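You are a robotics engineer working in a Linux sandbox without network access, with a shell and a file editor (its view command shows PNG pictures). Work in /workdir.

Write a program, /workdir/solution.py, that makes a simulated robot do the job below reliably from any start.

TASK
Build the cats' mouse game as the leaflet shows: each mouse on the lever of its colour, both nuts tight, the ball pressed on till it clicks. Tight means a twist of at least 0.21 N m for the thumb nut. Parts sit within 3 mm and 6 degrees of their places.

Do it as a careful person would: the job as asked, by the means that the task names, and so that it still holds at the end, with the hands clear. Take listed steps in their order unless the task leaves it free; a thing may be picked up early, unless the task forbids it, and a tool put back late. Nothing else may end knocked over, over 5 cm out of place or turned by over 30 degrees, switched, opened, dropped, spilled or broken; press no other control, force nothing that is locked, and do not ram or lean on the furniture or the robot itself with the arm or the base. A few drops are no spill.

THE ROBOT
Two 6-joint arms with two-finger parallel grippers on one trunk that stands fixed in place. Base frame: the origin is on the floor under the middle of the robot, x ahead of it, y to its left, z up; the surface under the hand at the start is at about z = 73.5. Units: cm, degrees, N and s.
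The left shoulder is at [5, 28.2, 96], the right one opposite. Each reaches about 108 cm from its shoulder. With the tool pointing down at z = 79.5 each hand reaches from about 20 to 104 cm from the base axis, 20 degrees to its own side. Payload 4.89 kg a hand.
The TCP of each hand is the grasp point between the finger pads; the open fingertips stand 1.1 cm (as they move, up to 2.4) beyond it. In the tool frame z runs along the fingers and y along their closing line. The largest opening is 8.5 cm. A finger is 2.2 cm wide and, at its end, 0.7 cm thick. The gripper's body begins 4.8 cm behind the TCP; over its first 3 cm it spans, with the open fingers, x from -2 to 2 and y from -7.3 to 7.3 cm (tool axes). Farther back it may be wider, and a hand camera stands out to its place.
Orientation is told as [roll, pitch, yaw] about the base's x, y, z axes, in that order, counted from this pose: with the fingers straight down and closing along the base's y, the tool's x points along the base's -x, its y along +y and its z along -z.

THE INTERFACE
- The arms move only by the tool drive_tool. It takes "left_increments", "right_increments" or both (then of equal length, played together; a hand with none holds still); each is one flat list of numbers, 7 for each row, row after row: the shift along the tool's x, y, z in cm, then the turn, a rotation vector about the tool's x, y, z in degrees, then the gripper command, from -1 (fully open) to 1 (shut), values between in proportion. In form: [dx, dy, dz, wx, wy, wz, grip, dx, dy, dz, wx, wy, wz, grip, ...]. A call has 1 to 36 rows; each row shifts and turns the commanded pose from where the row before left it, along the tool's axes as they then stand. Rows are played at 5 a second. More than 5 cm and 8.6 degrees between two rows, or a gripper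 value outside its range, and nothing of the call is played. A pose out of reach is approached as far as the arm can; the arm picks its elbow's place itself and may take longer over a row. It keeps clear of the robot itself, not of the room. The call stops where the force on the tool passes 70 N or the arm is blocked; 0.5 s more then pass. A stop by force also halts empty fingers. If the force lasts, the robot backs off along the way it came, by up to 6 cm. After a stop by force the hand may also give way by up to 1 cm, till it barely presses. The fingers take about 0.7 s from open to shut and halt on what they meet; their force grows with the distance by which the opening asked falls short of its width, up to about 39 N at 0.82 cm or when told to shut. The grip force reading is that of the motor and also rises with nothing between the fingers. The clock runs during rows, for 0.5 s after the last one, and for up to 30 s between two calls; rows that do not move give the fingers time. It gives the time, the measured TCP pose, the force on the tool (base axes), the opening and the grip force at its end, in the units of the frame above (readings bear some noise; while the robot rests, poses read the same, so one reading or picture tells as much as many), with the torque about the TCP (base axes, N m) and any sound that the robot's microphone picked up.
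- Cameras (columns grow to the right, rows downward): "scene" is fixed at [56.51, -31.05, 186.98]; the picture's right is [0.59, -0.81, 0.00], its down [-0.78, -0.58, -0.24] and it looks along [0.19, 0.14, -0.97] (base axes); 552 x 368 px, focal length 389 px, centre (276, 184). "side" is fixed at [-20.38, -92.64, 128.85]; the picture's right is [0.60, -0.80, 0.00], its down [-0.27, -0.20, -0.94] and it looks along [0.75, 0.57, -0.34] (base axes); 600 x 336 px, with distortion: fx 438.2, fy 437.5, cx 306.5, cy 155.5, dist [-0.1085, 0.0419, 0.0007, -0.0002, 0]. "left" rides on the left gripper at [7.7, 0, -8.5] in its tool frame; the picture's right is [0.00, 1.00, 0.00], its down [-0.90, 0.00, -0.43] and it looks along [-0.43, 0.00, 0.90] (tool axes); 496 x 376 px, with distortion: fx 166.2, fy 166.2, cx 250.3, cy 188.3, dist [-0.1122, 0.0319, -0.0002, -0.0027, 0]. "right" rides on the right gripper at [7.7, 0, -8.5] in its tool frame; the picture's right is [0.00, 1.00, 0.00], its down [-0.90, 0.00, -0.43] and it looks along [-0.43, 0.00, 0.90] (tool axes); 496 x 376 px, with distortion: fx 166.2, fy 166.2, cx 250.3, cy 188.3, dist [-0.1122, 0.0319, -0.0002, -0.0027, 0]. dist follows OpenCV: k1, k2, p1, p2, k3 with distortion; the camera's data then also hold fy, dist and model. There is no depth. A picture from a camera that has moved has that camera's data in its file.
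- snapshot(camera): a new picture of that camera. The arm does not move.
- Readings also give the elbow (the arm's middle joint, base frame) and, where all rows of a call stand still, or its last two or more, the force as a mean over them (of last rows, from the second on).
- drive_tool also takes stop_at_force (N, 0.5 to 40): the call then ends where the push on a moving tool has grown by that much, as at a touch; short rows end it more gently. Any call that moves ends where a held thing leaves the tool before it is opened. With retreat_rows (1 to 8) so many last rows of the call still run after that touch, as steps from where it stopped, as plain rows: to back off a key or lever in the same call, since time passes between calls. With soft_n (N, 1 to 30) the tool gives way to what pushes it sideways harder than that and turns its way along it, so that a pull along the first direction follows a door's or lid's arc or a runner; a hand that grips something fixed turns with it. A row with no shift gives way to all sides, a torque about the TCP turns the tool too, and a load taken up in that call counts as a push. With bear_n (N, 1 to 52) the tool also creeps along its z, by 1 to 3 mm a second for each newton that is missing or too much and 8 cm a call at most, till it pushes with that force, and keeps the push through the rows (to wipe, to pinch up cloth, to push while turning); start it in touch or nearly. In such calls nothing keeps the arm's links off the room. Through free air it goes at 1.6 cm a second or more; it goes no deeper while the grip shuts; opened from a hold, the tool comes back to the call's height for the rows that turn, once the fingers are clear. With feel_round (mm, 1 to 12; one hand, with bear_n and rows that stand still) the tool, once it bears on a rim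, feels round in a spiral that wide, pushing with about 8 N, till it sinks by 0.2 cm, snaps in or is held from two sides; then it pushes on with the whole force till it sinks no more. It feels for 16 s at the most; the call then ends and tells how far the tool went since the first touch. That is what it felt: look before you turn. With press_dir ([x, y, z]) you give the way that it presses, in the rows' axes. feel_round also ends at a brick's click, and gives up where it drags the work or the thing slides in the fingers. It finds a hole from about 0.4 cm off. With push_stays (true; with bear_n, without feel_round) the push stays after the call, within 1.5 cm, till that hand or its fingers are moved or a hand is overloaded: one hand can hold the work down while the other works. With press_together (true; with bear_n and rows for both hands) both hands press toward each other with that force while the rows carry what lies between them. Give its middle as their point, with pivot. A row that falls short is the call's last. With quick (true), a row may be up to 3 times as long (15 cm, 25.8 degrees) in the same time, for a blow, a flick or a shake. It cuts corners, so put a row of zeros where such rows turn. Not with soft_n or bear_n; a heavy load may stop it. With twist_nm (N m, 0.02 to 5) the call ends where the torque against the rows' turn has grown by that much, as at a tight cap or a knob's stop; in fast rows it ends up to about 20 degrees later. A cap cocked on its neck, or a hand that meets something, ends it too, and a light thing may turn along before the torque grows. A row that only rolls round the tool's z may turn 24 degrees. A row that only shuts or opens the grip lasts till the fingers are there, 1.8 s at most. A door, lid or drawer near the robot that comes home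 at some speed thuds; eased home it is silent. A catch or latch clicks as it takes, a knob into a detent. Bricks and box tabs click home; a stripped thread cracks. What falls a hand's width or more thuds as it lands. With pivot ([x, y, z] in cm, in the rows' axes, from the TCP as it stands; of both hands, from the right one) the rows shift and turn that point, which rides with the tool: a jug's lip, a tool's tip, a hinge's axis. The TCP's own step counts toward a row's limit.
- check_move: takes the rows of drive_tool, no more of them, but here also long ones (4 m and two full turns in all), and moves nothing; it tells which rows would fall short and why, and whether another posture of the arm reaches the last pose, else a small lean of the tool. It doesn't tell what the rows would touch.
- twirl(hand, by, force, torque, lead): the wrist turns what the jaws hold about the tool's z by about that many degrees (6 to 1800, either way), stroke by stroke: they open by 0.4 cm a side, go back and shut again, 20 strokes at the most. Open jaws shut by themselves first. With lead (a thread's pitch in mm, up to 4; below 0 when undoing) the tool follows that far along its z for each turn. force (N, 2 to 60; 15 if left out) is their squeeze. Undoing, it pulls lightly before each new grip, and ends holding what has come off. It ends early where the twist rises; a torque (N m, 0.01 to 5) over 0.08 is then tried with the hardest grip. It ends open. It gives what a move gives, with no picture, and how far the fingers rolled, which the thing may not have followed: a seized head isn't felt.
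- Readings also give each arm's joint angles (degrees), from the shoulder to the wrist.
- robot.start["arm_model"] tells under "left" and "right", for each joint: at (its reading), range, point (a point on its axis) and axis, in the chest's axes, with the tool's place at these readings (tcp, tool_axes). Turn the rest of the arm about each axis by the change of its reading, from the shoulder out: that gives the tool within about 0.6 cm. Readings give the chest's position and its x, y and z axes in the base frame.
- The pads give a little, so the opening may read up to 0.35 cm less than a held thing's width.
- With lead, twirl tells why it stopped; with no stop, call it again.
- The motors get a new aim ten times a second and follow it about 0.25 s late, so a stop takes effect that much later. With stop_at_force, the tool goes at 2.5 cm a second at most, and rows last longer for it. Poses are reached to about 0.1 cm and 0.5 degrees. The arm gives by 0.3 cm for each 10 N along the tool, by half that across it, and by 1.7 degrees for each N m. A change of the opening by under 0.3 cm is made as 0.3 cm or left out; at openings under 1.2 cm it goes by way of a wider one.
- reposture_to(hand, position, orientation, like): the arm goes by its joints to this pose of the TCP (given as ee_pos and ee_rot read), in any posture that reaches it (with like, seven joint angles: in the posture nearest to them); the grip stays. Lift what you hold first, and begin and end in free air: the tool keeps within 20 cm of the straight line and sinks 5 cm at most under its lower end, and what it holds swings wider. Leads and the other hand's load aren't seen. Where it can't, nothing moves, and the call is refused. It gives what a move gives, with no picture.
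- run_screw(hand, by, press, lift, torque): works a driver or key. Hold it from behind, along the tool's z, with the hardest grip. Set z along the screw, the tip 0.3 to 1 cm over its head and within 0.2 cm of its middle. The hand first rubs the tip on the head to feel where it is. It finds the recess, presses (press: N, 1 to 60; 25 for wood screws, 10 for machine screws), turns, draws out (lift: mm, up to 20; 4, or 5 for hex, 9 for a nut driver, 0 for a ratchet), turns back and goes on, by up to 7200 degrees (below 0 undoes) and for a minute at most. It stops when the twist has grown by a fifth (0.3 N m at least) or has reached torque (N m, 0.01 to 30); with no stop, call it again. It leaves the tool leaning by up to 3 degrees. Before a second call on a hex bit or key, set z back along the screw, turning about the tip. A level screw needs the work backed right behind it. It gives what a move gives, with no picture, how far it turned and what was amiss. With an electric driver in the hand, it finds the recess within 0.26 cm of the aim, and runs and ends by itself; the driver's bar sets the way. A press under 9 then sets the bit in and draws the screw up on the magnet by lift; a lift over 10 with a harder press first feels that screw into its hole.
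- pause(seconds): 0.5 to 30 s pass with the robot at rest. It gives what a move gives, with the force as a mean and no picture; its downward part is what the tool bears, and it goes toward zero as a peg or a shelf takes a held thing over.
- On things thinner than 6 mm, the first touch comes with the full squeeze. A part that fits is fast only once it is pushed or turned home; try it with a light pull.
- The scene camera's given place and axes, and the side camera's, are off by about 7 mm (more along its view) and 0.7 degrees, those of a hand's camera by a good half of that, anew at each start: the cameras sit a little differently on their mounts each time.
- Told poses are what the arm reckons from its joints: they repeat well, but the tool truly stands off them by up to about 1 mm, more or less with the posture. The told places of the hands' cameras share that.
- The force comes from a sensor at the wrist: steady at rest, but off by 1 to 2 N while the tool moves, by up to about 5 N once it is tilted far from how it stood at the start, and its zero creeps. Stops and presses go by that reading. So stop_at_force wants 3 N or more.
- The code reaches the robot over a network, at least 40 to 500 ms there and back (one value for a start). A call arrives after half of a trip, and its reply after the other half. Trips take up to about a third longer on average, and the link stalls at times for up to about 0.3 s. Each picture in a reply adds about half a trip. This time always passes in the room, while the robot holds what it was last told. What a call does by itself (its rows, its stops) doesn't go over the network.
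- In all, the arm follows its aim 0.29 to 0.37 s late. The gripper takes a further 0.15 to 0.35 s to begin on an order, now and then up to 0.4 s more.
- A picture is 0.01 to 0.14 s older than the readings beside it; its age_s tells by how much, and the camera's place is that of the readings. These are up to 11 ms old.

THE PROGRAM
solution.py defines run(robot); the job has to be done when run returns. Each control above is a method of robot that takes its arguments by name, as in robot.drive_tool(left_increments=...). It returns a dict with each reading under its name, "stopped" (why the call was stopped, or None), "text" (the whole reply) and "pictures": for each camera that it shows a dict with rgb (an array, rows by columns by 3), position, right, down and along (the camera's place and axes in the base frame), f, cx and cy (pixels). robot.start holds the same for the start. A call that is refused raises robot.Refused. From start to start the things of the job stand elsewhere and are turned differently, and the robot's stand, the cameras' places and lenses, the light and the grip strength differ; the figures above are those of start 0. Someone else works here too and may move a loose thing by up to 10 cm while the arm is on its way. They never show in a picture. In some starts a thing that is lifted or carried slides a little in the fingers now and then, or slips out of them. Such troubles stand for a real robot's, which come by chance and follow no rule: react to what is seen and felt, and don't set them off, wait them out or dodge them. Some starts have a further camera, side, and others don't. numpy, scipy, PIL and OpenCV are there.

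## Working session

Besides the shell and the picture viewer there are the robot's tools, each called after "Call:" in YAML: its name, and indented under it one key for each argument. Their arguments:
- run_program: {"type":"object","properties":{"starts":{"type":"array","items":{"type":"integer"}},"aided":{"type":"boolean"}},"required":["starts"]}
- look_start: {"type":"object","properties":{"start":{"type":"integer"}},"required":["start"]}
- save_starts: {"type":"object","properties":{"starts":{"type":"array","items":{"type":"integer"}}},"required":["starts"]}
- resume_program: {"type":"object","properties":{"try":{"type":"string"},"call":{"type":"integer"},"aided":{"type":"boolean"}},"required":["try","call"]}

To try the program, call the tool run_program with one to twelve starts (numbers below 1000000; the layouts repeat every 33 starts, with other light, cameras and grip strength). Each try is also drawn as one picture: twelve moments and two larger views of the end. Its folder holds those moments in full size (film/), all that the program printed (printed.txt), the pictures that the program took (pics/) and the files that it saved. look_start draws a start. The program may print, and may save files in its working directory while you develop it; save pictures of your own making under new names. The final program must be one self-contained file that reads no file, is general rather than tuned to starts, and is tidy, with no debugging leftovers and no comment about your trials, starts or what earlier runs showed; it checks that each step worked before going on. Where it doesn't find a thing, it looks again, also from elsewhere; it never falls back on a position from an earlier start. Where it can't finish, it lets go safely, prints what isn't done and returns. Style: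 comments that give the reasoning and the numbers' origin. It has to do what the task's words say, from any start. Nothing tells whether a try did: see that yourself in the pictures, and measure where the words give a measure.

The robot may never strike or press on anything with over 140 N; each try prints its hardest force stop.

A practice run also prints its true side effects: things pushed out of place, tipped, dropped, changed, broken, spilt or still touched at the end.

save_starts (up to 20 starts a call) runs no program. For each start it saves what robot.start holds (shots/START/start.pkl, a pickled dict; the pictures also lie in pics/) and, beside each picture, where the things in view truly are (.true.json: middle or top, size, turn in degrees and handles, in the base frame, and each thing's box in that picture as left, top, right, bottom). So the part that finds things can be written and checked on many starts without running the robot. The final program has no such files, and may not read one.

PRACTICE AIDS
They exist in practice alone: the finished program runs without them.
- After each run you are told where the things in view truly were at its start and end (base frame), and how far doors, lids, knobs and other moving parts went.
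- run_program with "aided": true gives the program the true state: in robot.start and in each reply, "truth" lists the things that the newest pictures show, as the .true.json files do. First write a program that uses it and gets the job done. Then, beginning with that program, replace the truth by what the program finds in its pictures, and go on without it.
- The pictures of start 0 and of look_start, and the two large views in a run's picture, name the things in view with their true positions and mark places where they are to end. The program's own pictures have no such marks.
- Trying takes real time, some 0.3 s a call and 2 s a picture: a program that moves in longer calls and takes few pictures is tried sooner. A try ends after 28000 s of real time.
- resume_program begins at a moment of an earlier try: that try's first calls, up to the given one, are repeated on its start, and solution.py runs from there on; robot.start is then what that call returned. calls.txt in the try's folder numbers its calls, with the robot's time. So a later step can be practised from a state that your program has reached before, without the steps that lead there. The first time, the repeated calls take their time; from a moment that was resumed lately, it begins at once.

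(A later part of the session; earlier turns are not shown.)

```bash
cd /workdir && cat src/10_geometry.py src/20_parts.py src/30_vision.py
```

```text
import cv2
import numpy as np
from scipy.spatial import ConvexHull
from scipy.spatial.transform import Rotation

# ----------------------------------------------------------------------------------------------
# Geometry. Lengths are cm, angles degrees, poses 4 x 4 matrices in the robot's base frame.
# ----------------------------------------------------------------------------------------------

X, Y, Z = np.eye(3)


def unit(v):
    v = np.asarray(v, float)
    return v / (np.linalg.norm(v, axis=-1, keepdims=True) + 1e-12)


def turn(axis, degrees):
    return Rotation.from_rotvec(unit(axis) * np.radians(degrees)).as_matrix()


def pose(at=(0, 0, 0), rot=None):
    T = np.eye(4)
    T[:3, 3] = at
    if rot is not None:
        T[:3, :3] = rot
    return T


def inv(T):
    return pose(-T[:3, :3].T @ T[:3, 3], T[:3, :3].T)


def apply(T, points):
    return np.asarray(points, float) @ T[:3, :3].T + T[:3, 3]


def shifted(T, by):
    return pose(T[:3, 3] + by, T[:3, :3])


def rotvec(R):
    return Rotation.from_matrix(R).as_rotvec(degrees=True)


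def turned(T, vector, about):
    """T after a turn (rotation vector in base axes) about a point."""
    R = Rotation.from_rotvec(vector, degrees=True).as_matrix()
    return pose(about + R @ (T[:3, 3] - about), R @ T[:3, :3])


def apart(A, B):
    """Distance and angle between two poses."""
    return np.linalg.norm(A[:3, 3] - B[:3, 3]), np.linalg.norm(rotvec(A[:3, :3].T @ B[:3, :3]))


def between(A, B, share):
    rot = Rotation.from_rotvec(rotvec(A[:3, :3].T @ B[:3, :3]) * share, degrees=True)
    return pose(A[:3, 3] + share * (B[:3, 3] - A[:3, 3]), A[:3, :3] @ rot.as_matrix())


def angle(a, b):
    return np.degrees(np.arccos(np.clip(unit(a) @ unit(b), -1, 1)))


def heading(T):
    return np.degrees(np.arctan2(T[1, 0], T[0, 0]))


def wrap(degrees, period=360):
    return (degrees + period / 2) % period - period / 2


def swing(a, b):
    """The shortest turn that takes direction a to b."""
    axis = np.cross(a, b)
    return turn(axis if np.linalg.norm(axis) > 1e-9 else np.cross(a, (0.6, 0.8, 0.1)), angle(a, b))


def ring(count):
    a = (np.arange(count) + 0.5) * 2 * np.pi / count
    return np.c_[np.cos(a), np.sin(a), np.zeros(count)]


def spaced(low, high, step):
    count = max(1, int(round((high - low) / step + 1e-3)))
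    return low + (np.arange(count) + 0.5) * (high - low) / count


class Shape:
    """A rigid body made of convex solids, with the points that a picture of it is matched by.

    edges: rows of point, tangent, normals of the two faces that meet there, weight, own colour?
    skin:  rows of point, normal, weight, own colour?; on round faces, where outlines may fall
    """

    STEP = 0.25

    def __init__(self):
        self.edges, self.skin = np.zeros((0, 14)), np.zeros((0, 8))
        self.solids, self.cloud = [], np.zeros((0, 3))

    def _edge(self, points, tangents, first, second, weight, own):
        n = len(points)
        columns = [np.broadcast_to(c, (n, 3)) for c in (points, tangents, first, second)]
        self.edges = np.r_[self.edges, np.c_[(*columns, np.full(n, weight), np.full(n, own))]]

    def solid(self, corners):
        """A convex solid that hides and obstructs, given by its corners."""
        corners = np.asarray(corners, float)
        planes = np.unique(np.round(ConvexHull(corners).equations, 5) + 0.0, axis=0)
        middle = (corners.max(0) + corners.min(0)) / 2
        self.solids.append((planes, middle, np.linalg.norm(corners - middle, axis=1).max()))
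        return self

    def box(self, x, y, z, weight=1.0, own=True, foot=1.0):
        """foot weighs the lower edges, which may lie in a contact shadow or be no edges at all."""
        span, axes = np.array([x, y, z], float), np.eye(3)
        for k in range(3):
            a, b = (k + 1) % 3, (k + 2) % 3
            along = spaced(*span[k], self.STEP)[:, None] * axes[k]
            for i in (0, 1):
                for j in (0, 1):
                    low = (a == 2 and i == 0) or (b == 2 and j == 0)
                    self._edge(along + span[a, i] * axes[a] + span[b, j] * axes[b], axes[k],
                               (2 * i - 1) * axes[a], (2 * j - 1) * axes[b],
                               weight * (foot if low else 1), own)
        ticks = [np.linspace(*s, int(np.ceil((s[1] - s[0]) / 0.6)) + 1) for s in span]
        grid = np.stack(np.meshgrid(*ticks), -1).reshape(-1, 3)
        self.cloud = np.r_[self.cloud, grid[np.isclose(grid[..., None], span).any((1, 2))]]
        return self.solid([(i, j, k) for i in x for j in y for k in z])

    def lathe(self, profile, place=np.eye(4), weight=1.0, own=True, foot=1.0):
        """A convex body of revolution about the z of place; profile: (radius, z) from below."""
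        profile = np.array(profile, float)
        R, around = place[:3, :3], ring(64)
        outline = np.r_[[[0, profile[0, 1]]], profile, [[0, profile[-1, 1]]]]
        normals = unit(np.diff(outline, axis=0)[:, ::-1] * (1, -1))
        for k, (r, z) in enumerate(profile):
            if r > 0.15 and normals[k] @ normals[k + 1] < 0.8:
                out = ring(int(round(2 * np.pi * r / self.STEP)))
                faces = [(n[0] * out + n[1] * Z) @ R.T for n in normals[k:k + 2]]
                self._edge(apply(place, r * out + z * Z), np.cross(Z, out) @ R.T, *faces,
                           weight * (foot if k == 0 else 1), own)
        for a, b, n in zip(profile, profile[1:], normals[1:]):
            length = np.linalg.norm(b - a)
            for s in spaced(0, 1, self.STEP / length):
                r, z = a + s * (b - a)
                rows = np.c_[apply(place, r * around + z * Z), (n[0] * around + n[1] * Z) @ R.T,
                             np.full(64, weight), np.full(64, own)]
                self.skin = np.r_[self.skin, rows]
        for a, b in zip(outline, outline[1:]):
            for s in np.linspace(0, 1, int(np.linalg.norm(b - a) / 0.6) + 2)[1:]:
                r, z = a + s * (b - a)
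                self.cloud = np.r_[self.cloud, apply(place, r * ring(int(r * 9) + 5) + z * Z)]
        return self.solid(apply(place, np.vstack([r * ring(12) + z * Z for r, z in profile])))

    def hole(self, at, radius, side=1, weight=1.0):
        """The rim of an upright hole in a face that looks up (side 1) or down (-1)."""
        out = ring(int(round(2 * np.pi * radius / self.STEP * 1.5)))
        self._edge(at + radius * out, np.cross(Z, out), side * Z, side * Z, weight, False)
        return self


def finger_reach(opening):
    """How far the fingertips stand beyond the TCP: they swing on links, out as they close.
    Measured by touching the table at these openings."""
    return np.interp(opening, (0, 0.9, 2.1, 3.4, 5.1, 6.85, 7.7, 8.5),
                     (2.36, 2.38, 2.35, 2.26, 2.02, 1.64, 1.38, 1.06))


_GRIPPERS = {}


def gripper(opening):
    """The hand at an opening, in the tool frame: pads, links, body, camera."""
    opening = round(float(opening) * 10) / 10
    if opening not in _GRIPPERS:
        half, tip = opening / 2, finger_reach(opening)
        knuckle = np.interp(opening, (0, 3.4, 8.5), (6.3, 6.9, 7.4))
        hand = Shape()
        for s in (-1, 1):
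            for section in ([(half, tip), (half + 0.75, tip), (half + 0.9, tip - 3.8),
                             (half, tip - 3.8)], ):
                hand.solid([(x, s * y, z) for x in (-1.1, 1.1) for y, z in section])
            for section in ([(half + 0.2, tip - 3.8), (half + 1.2, tip - 3.3), (half + 2.7, tip - 4.6),
                             (knuckle, -7), (knuckle - 1, -9.5), (0.6, -9.5), (0.6, -7)], ):
                hand.solid([(x, s * y, z) for x in (-1.95, 1.95) for y, z in section])
        hand.solid(np.vstack([3.8 * ring(10) + z * Z for z in (-7.2, -19)]))
        _GRIPPERS[opening] = hand
    return _GRIPPERS[opening]


# ----------------------------------------------------------------------------------------------
# Vision: shapes are laid on the edges in the hand cameras' pictures.
# ----------------------------------------------------------------------------------------------

# The camera in the tool frame, as the robot tells it (mean of its readings).
MOUNT = pose((7.674, 0, -8.425), turn(Y, -25.48) @ turn(Z, 90))


class Camera:
    """A hand's camera. It sits about 4 mm and 0.4 degrees off the told mount; error holds that."""

    def __init__(self):
        self.error = np.zeros(6)

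    @property
    def mount(self):
        return MOUNT @ pose(self.error[:3], Rotation.from_rotvec(self.error[3:], True).as_matrix())


class View:
    """One picture of a hand camera, with the tool's pose and opening at that time."""

    def __init__(self, picture, camera, opening):
        self.camera, self.opening = camera, opening
        axes = np.array([picture["right"], picture["down"], picture["along"]], float).T
        told = pose(picture["position"], Rotation.from_matrix(axes).as_matrix())
        self.tool = told @ inv(MOUNT)
        self.error = np.zeros(6)  # the arm's own error at this pose
        self.focal = np.array([picture["f"], picture.get("fy", picture["f"])])
        self.centre = np.array([picture["cx"], picture["cy"]])
        self.dist = np.array(picture.get("dist", np.zeros(5)), float)
        self.rgb = np.asarray(picture["rgb"])
        self.size = np.array(self.rgb.shape[1::-1])
        # Brightness and two colour differences. Colour counts for more: shadows have none.
        mix = np.array([[0.33, 0.33, 0.33], [1.1, -1.1, 0], [0.4, 0.4, -0.8]], np.float32)
        self.tones = cv2.transform(self.rgb.astype(np.float32), mix)

    @property
    def true_tool(self):
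        return shifted(turned(self.tool, self.error[3:], self.tool[:3, 3]), self.error[:3])

    @property
    def eye(self):
        return self.true_tool @ self.camera.mount

    def pixels(self, local):
        """Pixels of points given in the camera's frame."""
        k1, k2, p1, p2, k3 = self.dist
        flat = np.clip(local[..., :2] / np.maximum(local[..., 2:], 0.5), -3, 3)
        x, y = flat[..., 0], flat[..., 1]
        r2 = x * x + y * y
        gain = 1 + r2 * (k1 + r2 * (k2 + r2 * k3))
        bent = np.stack([x * gain + 2 * p1 * x * y + p2 * (r2 + 2 * x * x),
                         y * gain + p1 * (r2 + 2 * y * y) + 2 * p2 * x * y], -1)
        return bent * self.focal + self.centre

    def project(self, points):
        return self.pixels(apply(inv(self.eye), points))

    def rays(self, pixels):
        K = np.array([[self.focal[0], 0, self.centre[0]], [0, self.focal[1], self.centre[1]],
                      [0, 0, 1]])
        flat = cv2.undistortPointsIter(np.reshape(pixels, (-1, 1, 2)).astype(float), K, self.dist,
                                       None, None, (3, 30, 1e-6)).reshape(-1, 2)
        return unit(np.c_[flat, np.ones(len(flat))]) @ self.eye[:3, :3].T

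    def inside(self, pixels, margin=4):
        return np.all((pixels > margin) & (pixels < self.size - 1 - margin), axis=-1)


def sample(image, pixels):
    flat = np.asarray(pixels, np.float32).reshape(-1, 2)
    rows = np.pad(flat, ((0, -len(flat) % 256), (0, 0))).reshape(-1, 256, 2)
    if not len(rows):
        return np.zeros(pixels.shape[:-1] + image.shape[2:], np.float32)
    values = cv2.remap(image, rows, None, cv2.INTER_LINEAR, borderMode=cv2.BORDER_REPLICATE)
    return values.reshape(-1, *image.shape[2:])[:len(flat)].reshape(
        pixels.shape[:-1] + image.shape[2:])


def hidden(points, eye, shape, T, grow):
    """Which points the shape at pose T, grown by so much, hides from the eye."""
    points, eye = apply(inv(T), points), apply(inv(T), eye)
    sight = eye - points
    length = np.maximum(np.sum(sight * sight, 1), 1e-9)
    result = np.zeros(len(points), bool)
    for planes, middle, radius in shape.solids:
        nearest = np.clip(np.sum((middle - points) * sight, 1) / length, 0, 1)
        miss = points + nearest[:, None] * sight - middle
        k = np.flatnonzero((np.sum(miss * miss, 1) < (radius + max(grow, 0)) ** 2) & ~result)
        if len(k):
            height = points[k] @ planes[:, :3].T + planes[:, 3] - grow
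            rate = sight[k] @ planes[:, :3].T + 1e-12
            cut = -height / rate
            enter = np.maximum(np.where(rate < 0, cut, 0).max(1), 0)
            result[k] = enter < np.minimum(np.where(rate > 0, cut, 1).min(1), 1)
    return result


class Body:
    """A shape at a pose: in the base frame, or in the tool frame while `held`.

    slack is how far off the pose may be: along x, y, z (cm), then about them (degrees).
    """

    def __init__(self, shape, T, slack=(1, 1, 1, 10, 10, 10), held=False):
        self.shape, self.T, self.slack, self.held = shape, T, np.array(slack, float), held
        self.support, self.seen, self.doubt = 0.0, 0, self.slack

    def pose_in(self, view):
        return view.true_tool @ self.T if self.held else self.T


def outline(body, view, others):
    """The body's edge points that the view can see: rows of point and tangent (in the body's
    frame), weight, and 1 or -1 where the body's colour ends on the tangent's one or other side."""
    T = body.pose_in(view)
    eye = view.eye[:3, 3]
    own_eye = apply(inv(T), eye)
    edges, skin = body.shape.edges, body.shape.skin
    sight = unit(own_eye - edges[:, :3])
    first, second = np.sum(edges[:, 6:9] * sight, 1), np.sum(edges[:, 9:12] * sight, 1)
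    outward = np.sign(np.sum(np.cross(edges[:, 3:6], sight) * (edges[:, 6:9] + edges[:, 9:12]), 1))
    rim = np.minimum(first, second) < 0
    rows = np.c_[edges[:, :6], edges[:, 12], outward * rim * edges[:, 13]]
    # A face seen almost edge on merges with its neighbour, so its inner edge is left out.
    rows = rows[(np.maximum(first, second) > 0.02) & (rim | (np.minimum(first, second) > 0.12))
                & (edges[:, 12] > 0) & (np.abs(np.sum(edges[:, 3:6] * sight, 1)) < 0.96)]
    sight = unit(own_eye - skin[:, :3])
    grazing = (np.abs(np.sum(skin[:, 3:6] * sight, 1)) < 0.05) & (skin[:, 6] > 0)
    skin, sight = skin[grazing], sight[grazing]
    rows = np.r_[rows, np.c_[skin[:, :3], unit(np.cross(sight, skin[:, 3:6])), skin[:, 6:8]]]
    points = apply(T, rows[:, :3])
    local = apply(inv(view.eye), points)
    keep = view.inside(view.pixels(local)) & (local[:, 2] > 2)
    rows, points = rows[keep], points[keep]
    covers = [(body.shape, T, -0.04), (gripper(view.opening), view.true_tool, 0.1)]
    covers += [(o.shape, o.pose_in(view), 0.05) for o in others if o is not body]
    for cover in covers:
        keep = ~hidden(points, eye, *cover)
        rows, points = rows[keep], points[keep]
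    return rows


class Trace:
    """The edges that one view shows along the normals of one body's outline."""

    def __init__(self, body, view, rows, reach):
        self.body, self.view, self.rows = body, view, rows
        T = body.pose_in(view)
        points, tangents = apply(T, rows[:, :3]), rows[:, 3:6] @ T[:3, :3].T
        self.pixels = view.project(points)
        along = (view.project(points + 0.01 * tangents) - self.pixels) * 100
        # Points closer together than two pixels tell the same thing twice.
        self.weight = rows[:, 6] * np.minimum(np.linalg.norm(along, axis=1) * Shape.STEP / 2, 1)
        along = unit(along)
        self.normal = np.c_[-along[:, 1], along[:, 0]]
        offsets = np.arange(-reach - 1, reach + 1.01, 0.5)
        line = self.pixels[:, None] + offsets[:, None] * self.normal[:, None]
        profile = sum(sample(view.tones, line + s * along[:, None]) for s in (-1.2, 0, 1.2)) / 3
        slope = np.linalg.norm(profile[:, 3:] - profile[:, :-3], axis=2) / 1.5
        left, mid, right = slope[:, :-2], slope[:, 1:-1], slope[:, 2:]
        peaks = np.where((mid > left) & (mid >= right), mid, 0)
        best = np.argsort(-peaks, axis=1)[:, :4]
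        left, mid, right, peak = (np.take_along_axis(a, best, 1) for a in (left, mid, right, peaks))
        fine = 0.5 * (left - right) / np.minimum(left - 2 * mid + right, -1e-6)
        self.offsets = offsets[best] + 1.25 + 0.5 * np.clip(fine, -1, 1)
        # Grain alone gives slopes of 1 to 2 levels a pixel. Of two edges the stronger is likelier.
        self.strength = peak ** 4 / (peak ** 4 + 2.5 ** 4) * np.sqrt(peak / (peak[:, :1] + 1e-6))

    def residuals(self, blur):
        """How far each point is from its edge (px), its weight, and the derivative by the point."""
        points = apply(self.body.pose_in(self.view), self.rows[:, :3])
        moved = self.view.project(points[:, None] + np.r_[np.zeros((1, 3)), np.eye(3) * 1e-3])
        across = np.sum((moved - self.pixels[:, None]) * self.normal[:, None], 2)
        gaps = self.offsets - across[:, :1]
        likely = self.strength * np.exp(-0.5 * (gaps / blur) ** 2)
        total = likely.sum(1) + 1e-12
        self.match = total / (total + 0.15)
        return (np.sum(likely * gaps, 1) / total, self.weight * self.match, points,
                (across[:, 1:] - across[:, :1]) * 1e3)


# How far a told pose may be off from picture to picture, and a camera from its told mount.
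ARM_SLACK = np.array([0.03, 0.03, 0.03, 0.06, 0.06, 0.06])
MOUNT_SLACK = np.array([0.4, 0.4, 0.4, 0.5, 0.5, 0.5])


def fit(bodies, views, others=(), blurs=(3, 1.5, 0.8), cameras=(), pivot=None):
    """Lays the bodies on the views' edges by robust least squares, from coarse to fine.

    `others` only hide things. The views' errors are fitted along, and those of `cameras`.
    Leaves in each body the share of its outline that met an edge and the doubt that remains.
    """
    unknowns = [*bodies, *views, *cameras]
    column = {id(u): np.arange(6) + 6 * k for k, u in enumerate(unknowns)}
    slack = np.concatenate([b.slack for b in bodies] + [ARM_SLACK] * len(views)
                           + [MOUNT_SLACK] * len(cameras))
    gone = np.concatenate([np.zeros(6 * len(bodies))] + [u.error for u in (*views, *cameras)])
    scene = [*bodies, *(o for o in others if not any(o is b for b in bodies))]

    def motion(points, slope, about, axes=np.eye(3)):
        return np.c_[slope @ axes, np.radians(np.cross(points - about, slope)) @ axes]

    for blur in blurs:
        traces = [Trace(b, v, outline(b, v, scene), np.ceil(2 * blur + 1))
                  for b in bodies for v in views]
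        traces = [t for t in traces if len(t.rows) > 3]
        for _ in range(4):
            normal, pull = np.diag(slack ** -2.0), -gone / slack ** 2
            for trace in traces:
                body, view = trace.body, trace.view
                gap, weight, points, slope = trace.residuals(blur)
                frame = view.true_tool[:3, :3] if body.held else np.eye(3)
                blocks = {id(body): motion(points, slope, body.pose_in(view)[:3, 3], frame)}
                if not body.held:
                    blocks[id(view)] = -motion(points, slope, view.true_tool[:3, 3])
                if id(view.camera) in column:
                    blocks[id(view.camera)] = -motion(points, slope, view.eye[:3, 3],
                                                      view.eye[:3, :3])
                k = np.concatenate([column[key] for key in blocks])
                J = np.hstack(list(blocks.values()))
                weighted = J.T * weight / max(blur, 0.8) ** 2
                normal[np.ix_(k, k)] += weighted @ J
                pull[k] += weighted @ gap
            step = np.linalg.solve(normal, pull)
            gone += step
            for body in bodies:
                s = step[column[id(body)]]
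                body.T = shifted(turned(body.T, s[3:], body.T[:3, 3]), s[:3])
            for thing in (*views, *cameras):
                thing.error = gone[column[id(thing)]]
    doubt = np.sqrt(np.diag(np.linalg.inv(normal)))
    for body in bodies:
        own = [t for t in traces if t.body is body]
        body.seen = sum(t.weight.sum() for t in own)
        body.support = sum(t.weight @ t.match for t in own) / max(body.seen, 1e-6) / 0.87
        body.doubt = doubt[column[id(body)]]
    return traces
```

View /workdir/tmp/leaf_a.png

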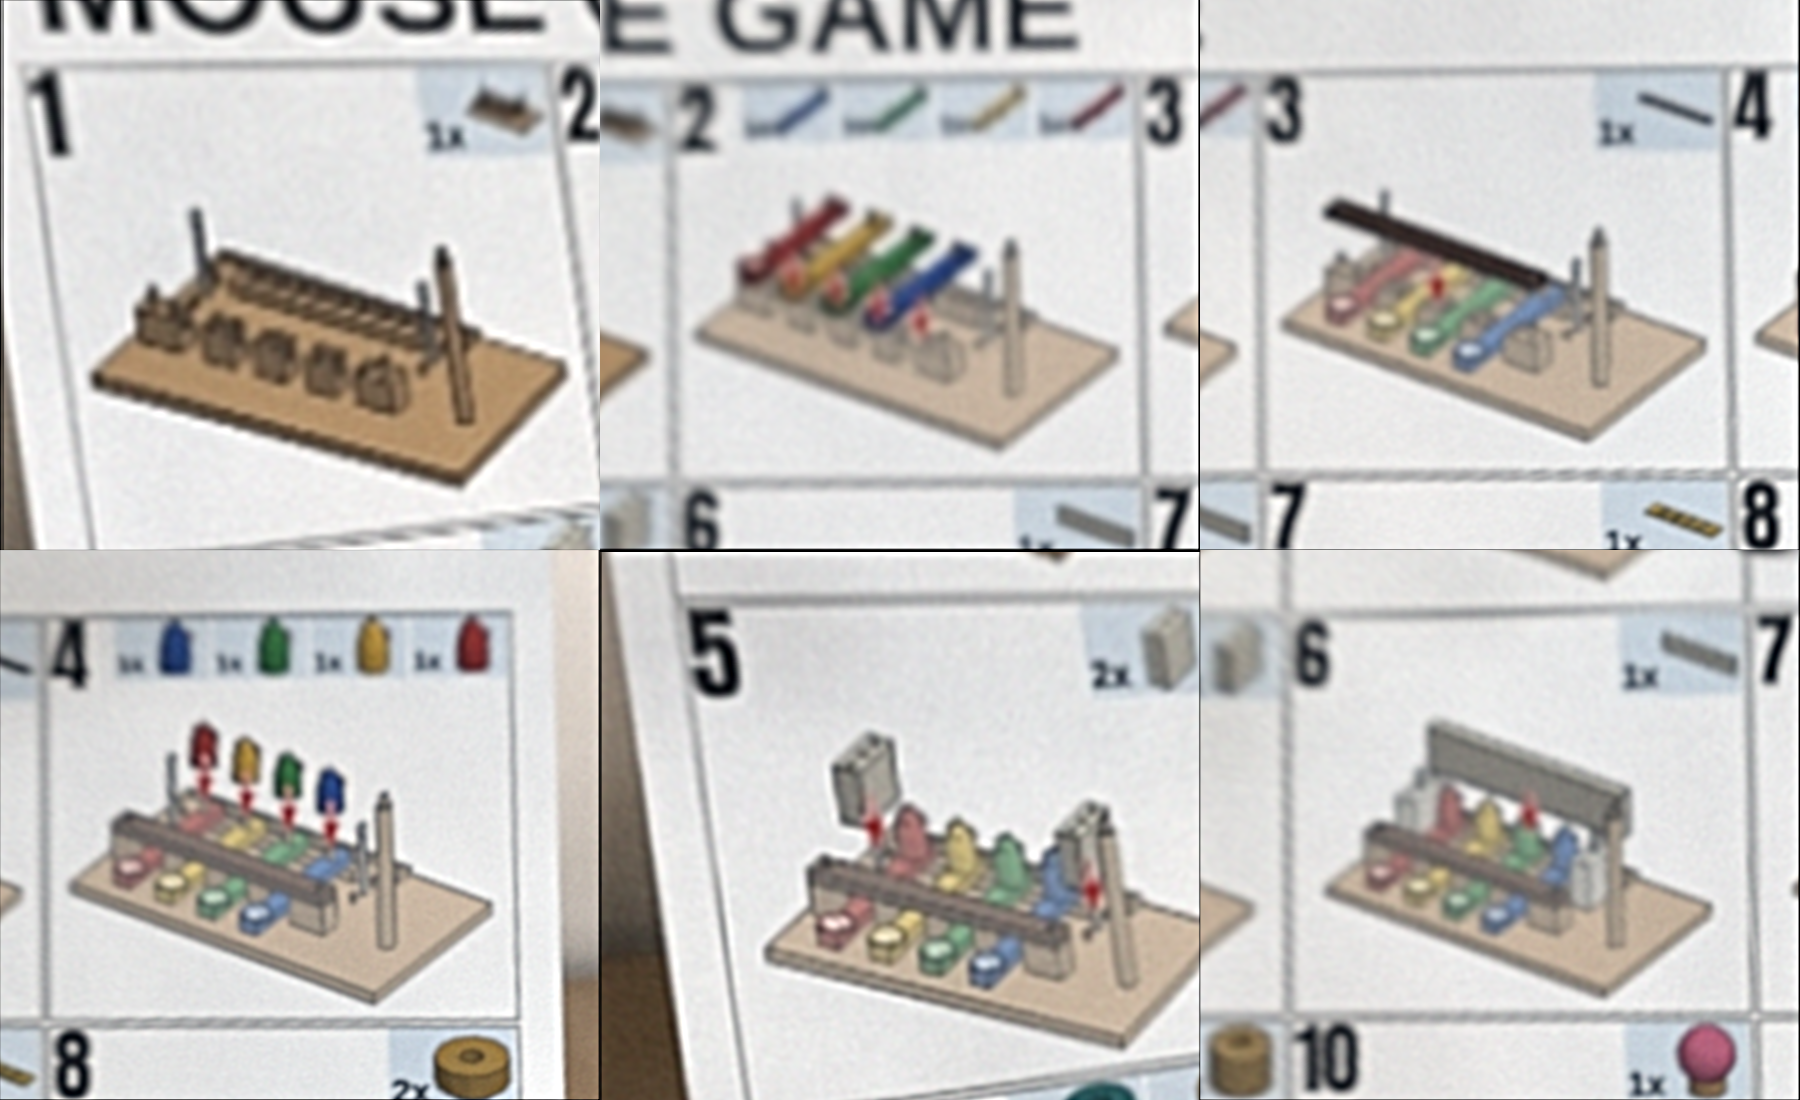

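View /workdir/start0/pics/000_scene.png

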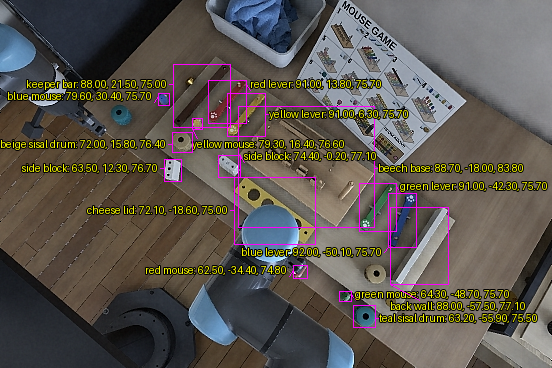

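```bash
cd /workdir && cat dims.py mini.py kin.py sheet.py ortho.py things.py && python3 things.py 0
```

```text
from core import *
def upright(x,y,z=0): return pose((x,y,z))
def base(d):
    s=Shape()
    s.box((-d['px'],d['px']),(-d['py'],d['py']),(0,d['pz']),foot=0.3)
    c=d['mid']
    spans=[(c+k*5-d['bw'],c+k*5+d['bw']) for k in(-1,0,1)]+[(c+d['e0'],c+d['e1']),(c-d['e1'],c-d['e0'])]
    for y in spans:
        for x in((d['bx']-d['bo'],d['bx']-d['bi']),(d['bx']+d['bi'],d['bx']+d['bo'])): s.box(x,y,(1.2,d['bz']),foot=0)
    for k in(-1,1):
        s.lathe([(d['kr'],4.4),(d['kr'],d['kz'])],upright(d['bx'],c+k*d['ky']),foot=0)
        s.lathe([(d['sr'],1.2),(d['sr'],d['sz'])],upright(d['sx'],c+k*d['sy']),foot=0)
        s.lathe([(d['tr'],d['sz']),(d['tr'],d['tz'])],upright(d['sx'],c+k*d['sy']),foot=0)
        for j in(-1,1): s.lathe([(d['dr'],1.2),(d['dr'],d['dz'])],upright(d['sx']+j*d['dx'],c+k*d['sy']),foot=0)
        s.box((d['w1'],d['w2']),sorted((c+k*d['wy0'],c+k*d['wy1'])),(1.2,d['wz']),foot=0)
    s.box((d['r0'],d['r1']),(c-d['ry'],c+d['ry']),(1.2,d['rz']),foot=0)
    s.box((d['w0'],d['w1']),(c-d['wy'],c+d['wy']),(1.2,d['wz']),foot=0)
    s.box((d['w2'],d['w3']),(c-d['wy1'],c+d['wy1']),(1.2,d['wz']),foot=0)
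    s.lathe([(d['Pr'],1.2),(d['Pr'],d['Pz'])],upright(d['Px'],d['Py']),foot=0)
    s.lathe([(d['Qr'],d['Pz']),(d['Qr'],d['Qz'])],upright(d['Px'],d['Py']),foot=0)
    return s
D={}
D['base']=dict(px=10,py=18,pz=1.2,mid=4.4,bw=1.4,e0=8.6,e1=12.5,bx=-3,bo=1.2,bi=.45,bz=4.4,kr=.4,kz=6.0,ky=11.2,sr=.3,sz=8,tr=.4,tz=9.5,sx=4.5,sy=11.2,dr=.25,dz=2.2,dx=1.8,
 w0=7.1,w1=7.6,w2=9.5,w3=10,wy=9.5,wy0=12.6,wy1=13.1,wz=2.2,r0=5.4,r1=6.6,ry=9.5,rz=2.7,Pr=.7,Pz=17.5,Px=-2,Py=-14,Qr=.4,Qz=18.8)
def lid(d):
    s=Shape().box((-d['x'],d['x']),(-d['y'],d['y']),(0,d['z']),foot=.3)
    for y in(-7.5,-2.5,2.5,7.5): s.hole((0,y*d['pitch']/5,d['z']),d['R'])
    for y in(-1,1): s.hole((0,y*d['hy'],d['z']),d['r'])
    return s
D['lid']=dict(x=2.8,y=12.8,z=1.2,R=1.8,r=.5,hy=11.2,pitch=5)
def overlay(view,bodies,scale=3,crop=None,others=()):
    im=cv2.resize(view.rgb[:,:,::-1],None,fx=scale,fy=scale,interpolation=cv2.INTER_CUBIC)
    im=np.ascontiguousarray(np.clip(im*(215./np.percentile(view.rgb,98)),0,255).astype(np.uint8)); allp=[]
    for b in bodies:
        rows=outline(b,view,[*bodies,*others]); uv=view.project(apply(b.pose_in(view),rows[:,:3])); allp.append(uv)
        for p in (uv+.5)*scale-.5: cv2.circle(im,(int(p[0]*16),int(p[1]*16)),12,(255,0,255),-1,cv2.LINE_AA,4)
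    if crop is None: return im
    if isinstance(crop,int):
        a=np.vstack(allp)
        if not len(a): return im[:10,:10]
        crop=(*np.maximum(a.min(0)-crop,0),*(a.max(0)+crop))
    x0,y0,x1,y1=[int(v*scale) for v in crop]; return im[y0:y1,x0:x1]
def refine(make,d,body,views,others=(),blurs=(1.5,1,.7,.7),fixed=(),also=(),cameras=()):
    for blur in blurs:
        body.shape=make(d); fit([body,*also],views,others,(blur,),cameras)
        names=[k for k in d if k not in fixed]; s0=body.shape
        # index rows through the weight-free copies
        Js=[];rs=[];ws=[]
        alt=[]
        for k in names:
            e=dict(d);e[k]+=1e-5; s=make(e)
            if s.edges.shape!=s0.edges.shape or s.skin.shape!=s0.skin.shape: e[k]-=2e-5; s=make(e); sg=-1
            else: sg=1
            alt.append(sg*np.r_[s.edges[:,:3]-s0.edges[:,:3],s.skin[:,:3]-s0.skin[:,:3]]/1e-5)
        alt=np.array(alt)
        from scipy.spatial import cKDTree
        tree=cKDTree(np.r_[s0.edges[:,:3],s0.skin[:,:3]])
        for v in views:
            rows=outline(body,v,[*also,*others])
            if len(rows)<4: continue
            t=Trace(body,v,rows,np.ceil(2*blur+1)); gap,w,pts,slope=t.residuals(blur); T=body.pose_in(v)
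            idx=tree.query(rows[:,:3])[1]
            J=np.einsum('kni,ni->nk',alt[:,idx],slope@T[:3,:3])
            Js.append(np.c_[J,slope,np.radians(np.cross(pts-T[:3,3],slope))]);rs.append(gap);ws.append(w)
        J=np.vstack(Js);r=np.concatenate(rs);w=np.concatenate(ws)
        N=(J.T*w)@J+np.diag(np.r_[np.full(len(names),1/.3**2),body.slack**-2.]); x=np.linalg.solve(N,(J.T*w)@r); sd=np.sqrt(np.diag(np.linalg.inv(N)))
        for k,dx in zip(names,x): d[k]+=1.3*dx
    body.shape=make(d)
    print(' '.join(f'{k}={d[k]:.2f}'+('?' if s>.03 else '') for k,s in zip(names,sd)),'| rms',round(np.sqrt(np.average(r*r,weights=w)),2),'sup',round(body.support,2),np.round(body.T[:3,3],2),round(heading(body.T),2),round(angle(body.T[:3,2],Z),1))
def lever(d):
    s=Shape().box((d['x0'],d['x1']),(-d['y'],d['y']),(0,d['z']),foot=.3)
    s.lathe([(d['R'],d['z']),(d['R'],d['pz'])],upright(d['px'],0))
    s.lathe([(d['r'],d['z']),(d['r'],d['gz'])],upright(d['gx'],0),own=False,foot=0)
    s.lathe([(d['ar'],-d['al']),(d['ar'],d['al'])],pose((d['ax'],0,d['az']),turn(X,90)),own=False)
    return s
D['lever']=dict(x0=-8,x1=8.3,y=.9,z=1.2,R=1.5,pz=1.7,px=-6.8,r=.3,gz=2.7,gx=6.7,ar=.3,al=2.1,ax=-1,az=.6)
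def block(d):
    s=Shape().box((-d['x'],d['x']),(-d['y'],d['y']),(0,d['z']),foot=.3)
    s.hole((0,0,d['z']),d['R'])
    for x in(-1,1): s.hole((x*d['hx'],0,d['z']),d['r'])
    return s
D['block']=dict(x=2.8,y=1.2,z=5.5,R=.45,r=.35,hx=1.8)
def wall(d): return Shape().box((-d['x'],d['x']),(-d['y'],d['y']),(0,d['z']),foot=.3)
D['wall']=dict(x=.8,y=12.5,z=5.5)
def keeper(d):
    s=Shape().box((-d['x'],d['x']),(-d['y'],d['y']),(0,d['z']),foot=.3)
    for y in(-1,1): s.hole((0,y*d['hy'],d['z']),d['r'])
    return s
D['keeper']=dict(x=1.2,y=12.5,z=1.2,r=.45,hy=11.3)
def drum(d): return Shape().lathe([(d['R'],0),(d['R'],d['z'])],foot=.3).hole((0,0,d['z']),d['r'])
D['drum']=dict(R=2.6,z=4,r=.85); D['nut']=dict(R=1.3,z=1.0,r=.4)
def pads(d):
    s=Shape()
    for k in(-1,1): s.box((d['x0'],d['x1']),sorted((k*d['y0']+d['c'],k*d['y1']+d['c'])),(d['z0'],d['z1']),foot=0)
    return s
D['pads']=dict(x0=-1.1,x1=1.1,y0=4.25,y1=5.0,z0=-2.3,z1=1.06,c=0)
def mouse(d):
    s=Shape().lathe([(d['r0'],0),(d['r1'],1.2),(d['r2'],2.2),(d['r3'],2.8),(d['r4'],3.4),(d['r5'],3.9),(d['r6'],4.3),(.2,d['z'])],foot=.3)
    return s
D['mouse']=dict(r0=1.28,r1=1.3,r2=1.3,r3=1.2,r4=1.0,r5=.75,r6=.45,z=4.55)
def ball(d):
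    a=np.radians(np.linspace(-42,90,13))
    s=Shape().lathe(np.c_[d['R']*np.cos(a),d['R']*np.sin(a)],foot=0)
    return s.lathe([(d['r'],-d['l']),(d['r'],-1.4)],own=False)
D['ball']=dict(R=1.98,r=1.35,l=3.0)
import numpy as np, pickle
from scipy.spatial.transform import Rotation as Rot
R0=np.diag([-1.,1,-1])
def R_of(rpy): return Rot.from_euler('xyz',rpy,degrees=True).as_matrix()@R0
class Bot:
    def __init__(s,robot):
        s.r=robot; s.last=robot.start; s.grip={'left':-1,'right':-1}; s.log=[]; s.cmd={h:s.pose(h) for h in s.grip}
    def pose(s,h): return np.array(s.last[h+'_ee_pos']),R_of(s.last[h+'_ee_rot'])
    def rows(s,h,p,R,step=3.,astep=7.,start=None):
        p0,Ra=start or s.pose(h)
        rv=Rot.from_matrix(Ra.T@R).as_rotvec(degrees=True)
        n=max(1,int(np.ceil(np.linalg.norm(p-p0)/step)),int(np.ceil(np.linalg.norm(rv)/astep)))
        out=[]
        for i in range(n):
            Ri=Ra@Rot.from_rotvec(rv*i/n,degrees=True).as_matrix()
            out.append([*(Ri.T@(p-p0)/n),*(rv/n),s.grip[h]])
        return out
    def play(s,h,rows,**k):
        for i in range(0,len(rows),36):
            s.last=s.r.drive_tool(**{h+'_increments':[float(x) for r in rows[i:i+36] for x in r]},**k)
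            if s.last['stopped']: print('STOP',s.last['stopped']); break
        return s.last
    def go(s,h,p,R,step=3.,astep=7.,**k):
        p=np.array(p,float)
        s.play(h,s.rows(h,p,R,step,astep,s.cmd[h]),**k)
        q,Q=s.pose(h)
        s.cmd[h]=(p,R) if np.linalg.norm(q-p)<0.4 else (q,Q)
        print(h,'t',s.last['time'],'err',np.round(q-p,2),round(np.degrees(Rot.from_matrix(Q.T@R).magnitude()),2),list(s.last.get('pictures',{})))
    def snap(s,c):
        r=s.r.snapshot(camera=c); s.log.append((c,r)); return r['pictures'][c]
    def save(s): pickle.dump(s.log,open('log.pkl','wb'))

CAM=np.array([7.7,0,-8.5])
def view(b,h,target,dist,rpy,off=10):
    """camera at dist from target; the target lies `off` degrees above the picture's middle"""
    R=R_of(rpy); a=np.radians(25.5-off)
    d=R@np.array([-np.sin(a),0,np.cos(a)])
    return np.array(target)-d*dist-R@CAM,R
import numpy as np
from scipy.spatial.transform import Rotation as Rot
class Kin:
    def __init__(s,start,h):
        m=start['arm_model'][h]
        s.idx=[0,1,3,4,5,6]
        s.at=np.array(m['at'])[s.idx]; s.range=np.array(m['range'])[s.idx]
        C=np.array(start['chest axes']).T; c=np.array(start['chest position'])
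        s.pt=np.array(m['point'])[s.idx]@C.T+c; s.ax=np.array(m['axis'])[s.idx]@C.T
        s.ax/=np.linalg.norm(s.ax,axis=1)[:,None]
        s.tcp=C@np.array(m['tcp'])+c; s.R=C@np.array(m['tool_axes']).T
    def fk(s,q):
        R=np.eye(3);t=np.zeros(3);pts=[];axs=[]
        Rs=Rot.from_rotvec(s.ax*np.radians(q-s.at)[:,None]).as_matrix()
        for i in range(6):
            pts.append(R@s.pt[i]+t);axs.append(R@s.ax[i])
            t=t+R@(s.pt[i]-Rs[i]@s.pt[i]);R=R@Rs[i]
        return R@s.tcp+t,R@s.R,np.array(pts),np.array(axs)
    def ik(s,p,R,q):
        q=np.array(q,float)
        for it in range(40):
            P,Q,pts,axs=s.fk(q)
            e=np.r_[p-P,20*Rot.from_matrix(R@Q.T).as_rotvec()]
            if np.linalg.norm(e)<0.01: return q
            J=np.r_[np.cross(axs,P-pts).T,20*axs.T]
            dq=np.degrees(np.linalg.solve(J.T@J+0.3*np.eye(6),J.T@e))
            q=q+dq*min(1,25/np.abs(dq).max())
            q=np.clip(q,s.range[:,0],s.range[:,1])
        return None
import pickle,cv2,numpy as np,sys
def load(run):
    L=pickle.load(open(f'/workdir/runs/{run}/log.pkl','rb')); out=[]; st=None
    for c,r in L:
        if c=='state': st=r
        else: p=dict(r['pictures'][c]); p['state']=st; p['hand']=c; out.append(p)
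    return out
def sheet(P,ids,name,scale=1.0,cols=3,crop=(0,0,496,290),gamma=0.8):
    ims=[]
    for i in ids:
        x0,y0,x1,y1=crop
        im=P[i]['rgb'][y0:y1,x0:x1,::-1]
        im=cv2.resize(im,None,fx=scale,fy=scale,interpolation=cv2.INTER_CUBIC)
        im=np.ascontiguousarray((255*(im/255.)**gamma).astype(np.uint8))
        cv2.putText(im,str(i),(5,20),0,0.7,(0,255,255),2); ims.append(im)
    while len(ims)%cols: ims.append(np.zeros_like(ims[0]))
    cv2.imwrite(f'/workdir/tmp/{name}.png',np.vstack([np.hstack(ims[k:k+cols]) for k in range(0,len(ims),cols)]))
import numpy as np,cv2,pickle
from geo import *
def ortho(p,o,a,b,ra,rb,S=40,label='',gain=None):
    """picture of the plane o + s*a + t*b; s runs right, t runs up"""
    s,t=np.meshgrid(np.arange(ra[0],ra[1],1/S),np.arange(rb[1],rb[0],-1/S))
    G=np.array(o)+s[...,None]*np.array(a)+t[...,None]*np.array(b)
    uv=proj(p,G).reshape(*s.shape,2).astype(np.float32)
    im=cv2.remap(p['rgb'],uv[...,0],uv[...,1],cv2.INTER_CUBIC).astype(float)
    lo,hi=np.percentile(im[im.sum(2)>0],[1,99.7]) if im.any() else (0,1)
    im=np.ascontiguousarray(np.clip((im-lo)/(hi-lo)*235+15,0,255).astype(np.uint8)[:,:,::-1])
    ov=im.copy()
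    for k in range(int(np.ceil(ra[0])),int(ra[1])+1):
        x=int(round((k-ra[0])*S)); cv2.line(ov,(x,0),(x,im.shape[0]),(255,255,0),1)
    for k in range(int(np.ceil(rb[0])),int(rb[1])+1):
        y=int(round((rb[1]-k)*S)); cv2.line(ov,(0,y),(im.shape[1],y),(255,255,0),1)
    im=cv2.addWeighted(im,.75,ov,.25,0)
    for k in range(int(np.ceil(ra[0])),int(ra[1])+1): cv2.putText(im,str(k),(int((k-ra[0])*S)+2,im.shape[0]-4),0,.4,(0,0,255),1)
    for k in range(int(np.ceil(rb[0])),int(rb[1])+1): cv2.putText(im,str(k),(2,int((rb[1]-k)*S)-2),0,.4,(0,0,255),1)
    cv2.putText(im,label,(30,18),0,.6,(0,255,255),2)
    return im
def stack(rows,name):
    W=max(sum(i.shape[1] for i in r) for r in rows); out=[]
    for r in rows:
        H=max(i.shape[0] for i in r)
        x=np.hstack([np.pad(i,((0,H-i.shape[0]),(0,0),(0,0))) for i in r]); out.append(np.pad(x,((0,4),(0,W-x.shape[1]),(0,0))))
    cv2.imwrite(f'/workdir/tmp/{name}.png',np.vstack(out))
import json,glob,sys
def things(i):
    names={}
    for f in glob.glob(f'/workdir/shots/{i}/pics/*.true.json'):
        for t in json.load(open(f))['things']:
            names[(t['name'],tuple(t['centre']))]=t
    return [names[k] for k in sorted(names)]
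if __name__=='__main__':
    for i in sys.argv[1:]:
        print('---',i)
        for t in things(i): print(t['name'].ljust(18),t['centre'],t['size'],t['yaw'],t['tilt'],t['foot_top_z'],{k:v for k,v in t.items() if k not in('name','centre','size','yaw','tilt','foot_top_z','box')})
--- 0
back wall          [88.0, -57.5, 77.1] [25.0, 1.6, 5.5] 0.0 0 [74.4, 79.9] {}
beech base         [88.7, -18.0, 83.8] [36.0, 20.0, 18.8] -90.0 0 [74.4, 93.2] {}
beige sisal drum   [72.0, 15.8, 76.4] [5.2, 5.2, 4.0] -180.0 0 [74.4, 78.4] {}
blue lever         [92.0, -50.1, 75.7] [4.2, 16.6, 2.7] 102.0 0 [74.4, 77.1] {}
blue mouse         [79.6, 30.4, 75.7] [2.7, 2.7, 4.5] -68.0 0 [73.5, 78.0] {}
cheese lid         [72.1, -18.6, 75.0] [25.6, 5.6, 1.2] -90.0 0 [74.4, 75.6] {}
green lever        [91.0, -42.3, 75.7] [4.2, 16.6, 2.7] -90.0 0 [74.4, 77.1] {}
green mouse        [64.3, -48.7, 75.7] [2.7, 2.7, 4.5] 166.0 0 [73.5, 78.0] {}
keeper bar         [88.0, 21.5, 75.0] [25.0, 2.4, 1.2] 0.0 0 [74.4, 75.6] {}
red lever          [91.0, 13.8, 75.7] [4.2, 16.6, 2.7] -90.0 0 [74.4, 77.1] {}
red mouse          [62.5, -34.4, 74.8] [2.7, 2.7, 4.5] -85.0 92 [72.8, 76.8] {}
side block         [63.5, 12.3, 76.7] [2.4, 5.6, 5.5] 120.0 9 [73.5, 79.9] {}
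side block         [74.4, -0.2, 77.1] [2.4, 5.6, 5.5] 0.0 0 [74.4, 79.9] {}
teal sisal drum    [63.2, -55.9, 75.5] [5.2, 5.2, 4.0] 96.0 0 [73.5, 77.5] {}
yellow lever       [91.0, 6.3, 75.7] [4.2, 16.6, 2.7] -90.0 0 [74.4, 77.1] {}
yellow mouse       [79.3, 16.4, 76.6] [2.7, 2.7, 4.5] 163.0 0 [74.4, 78.9] {}
```

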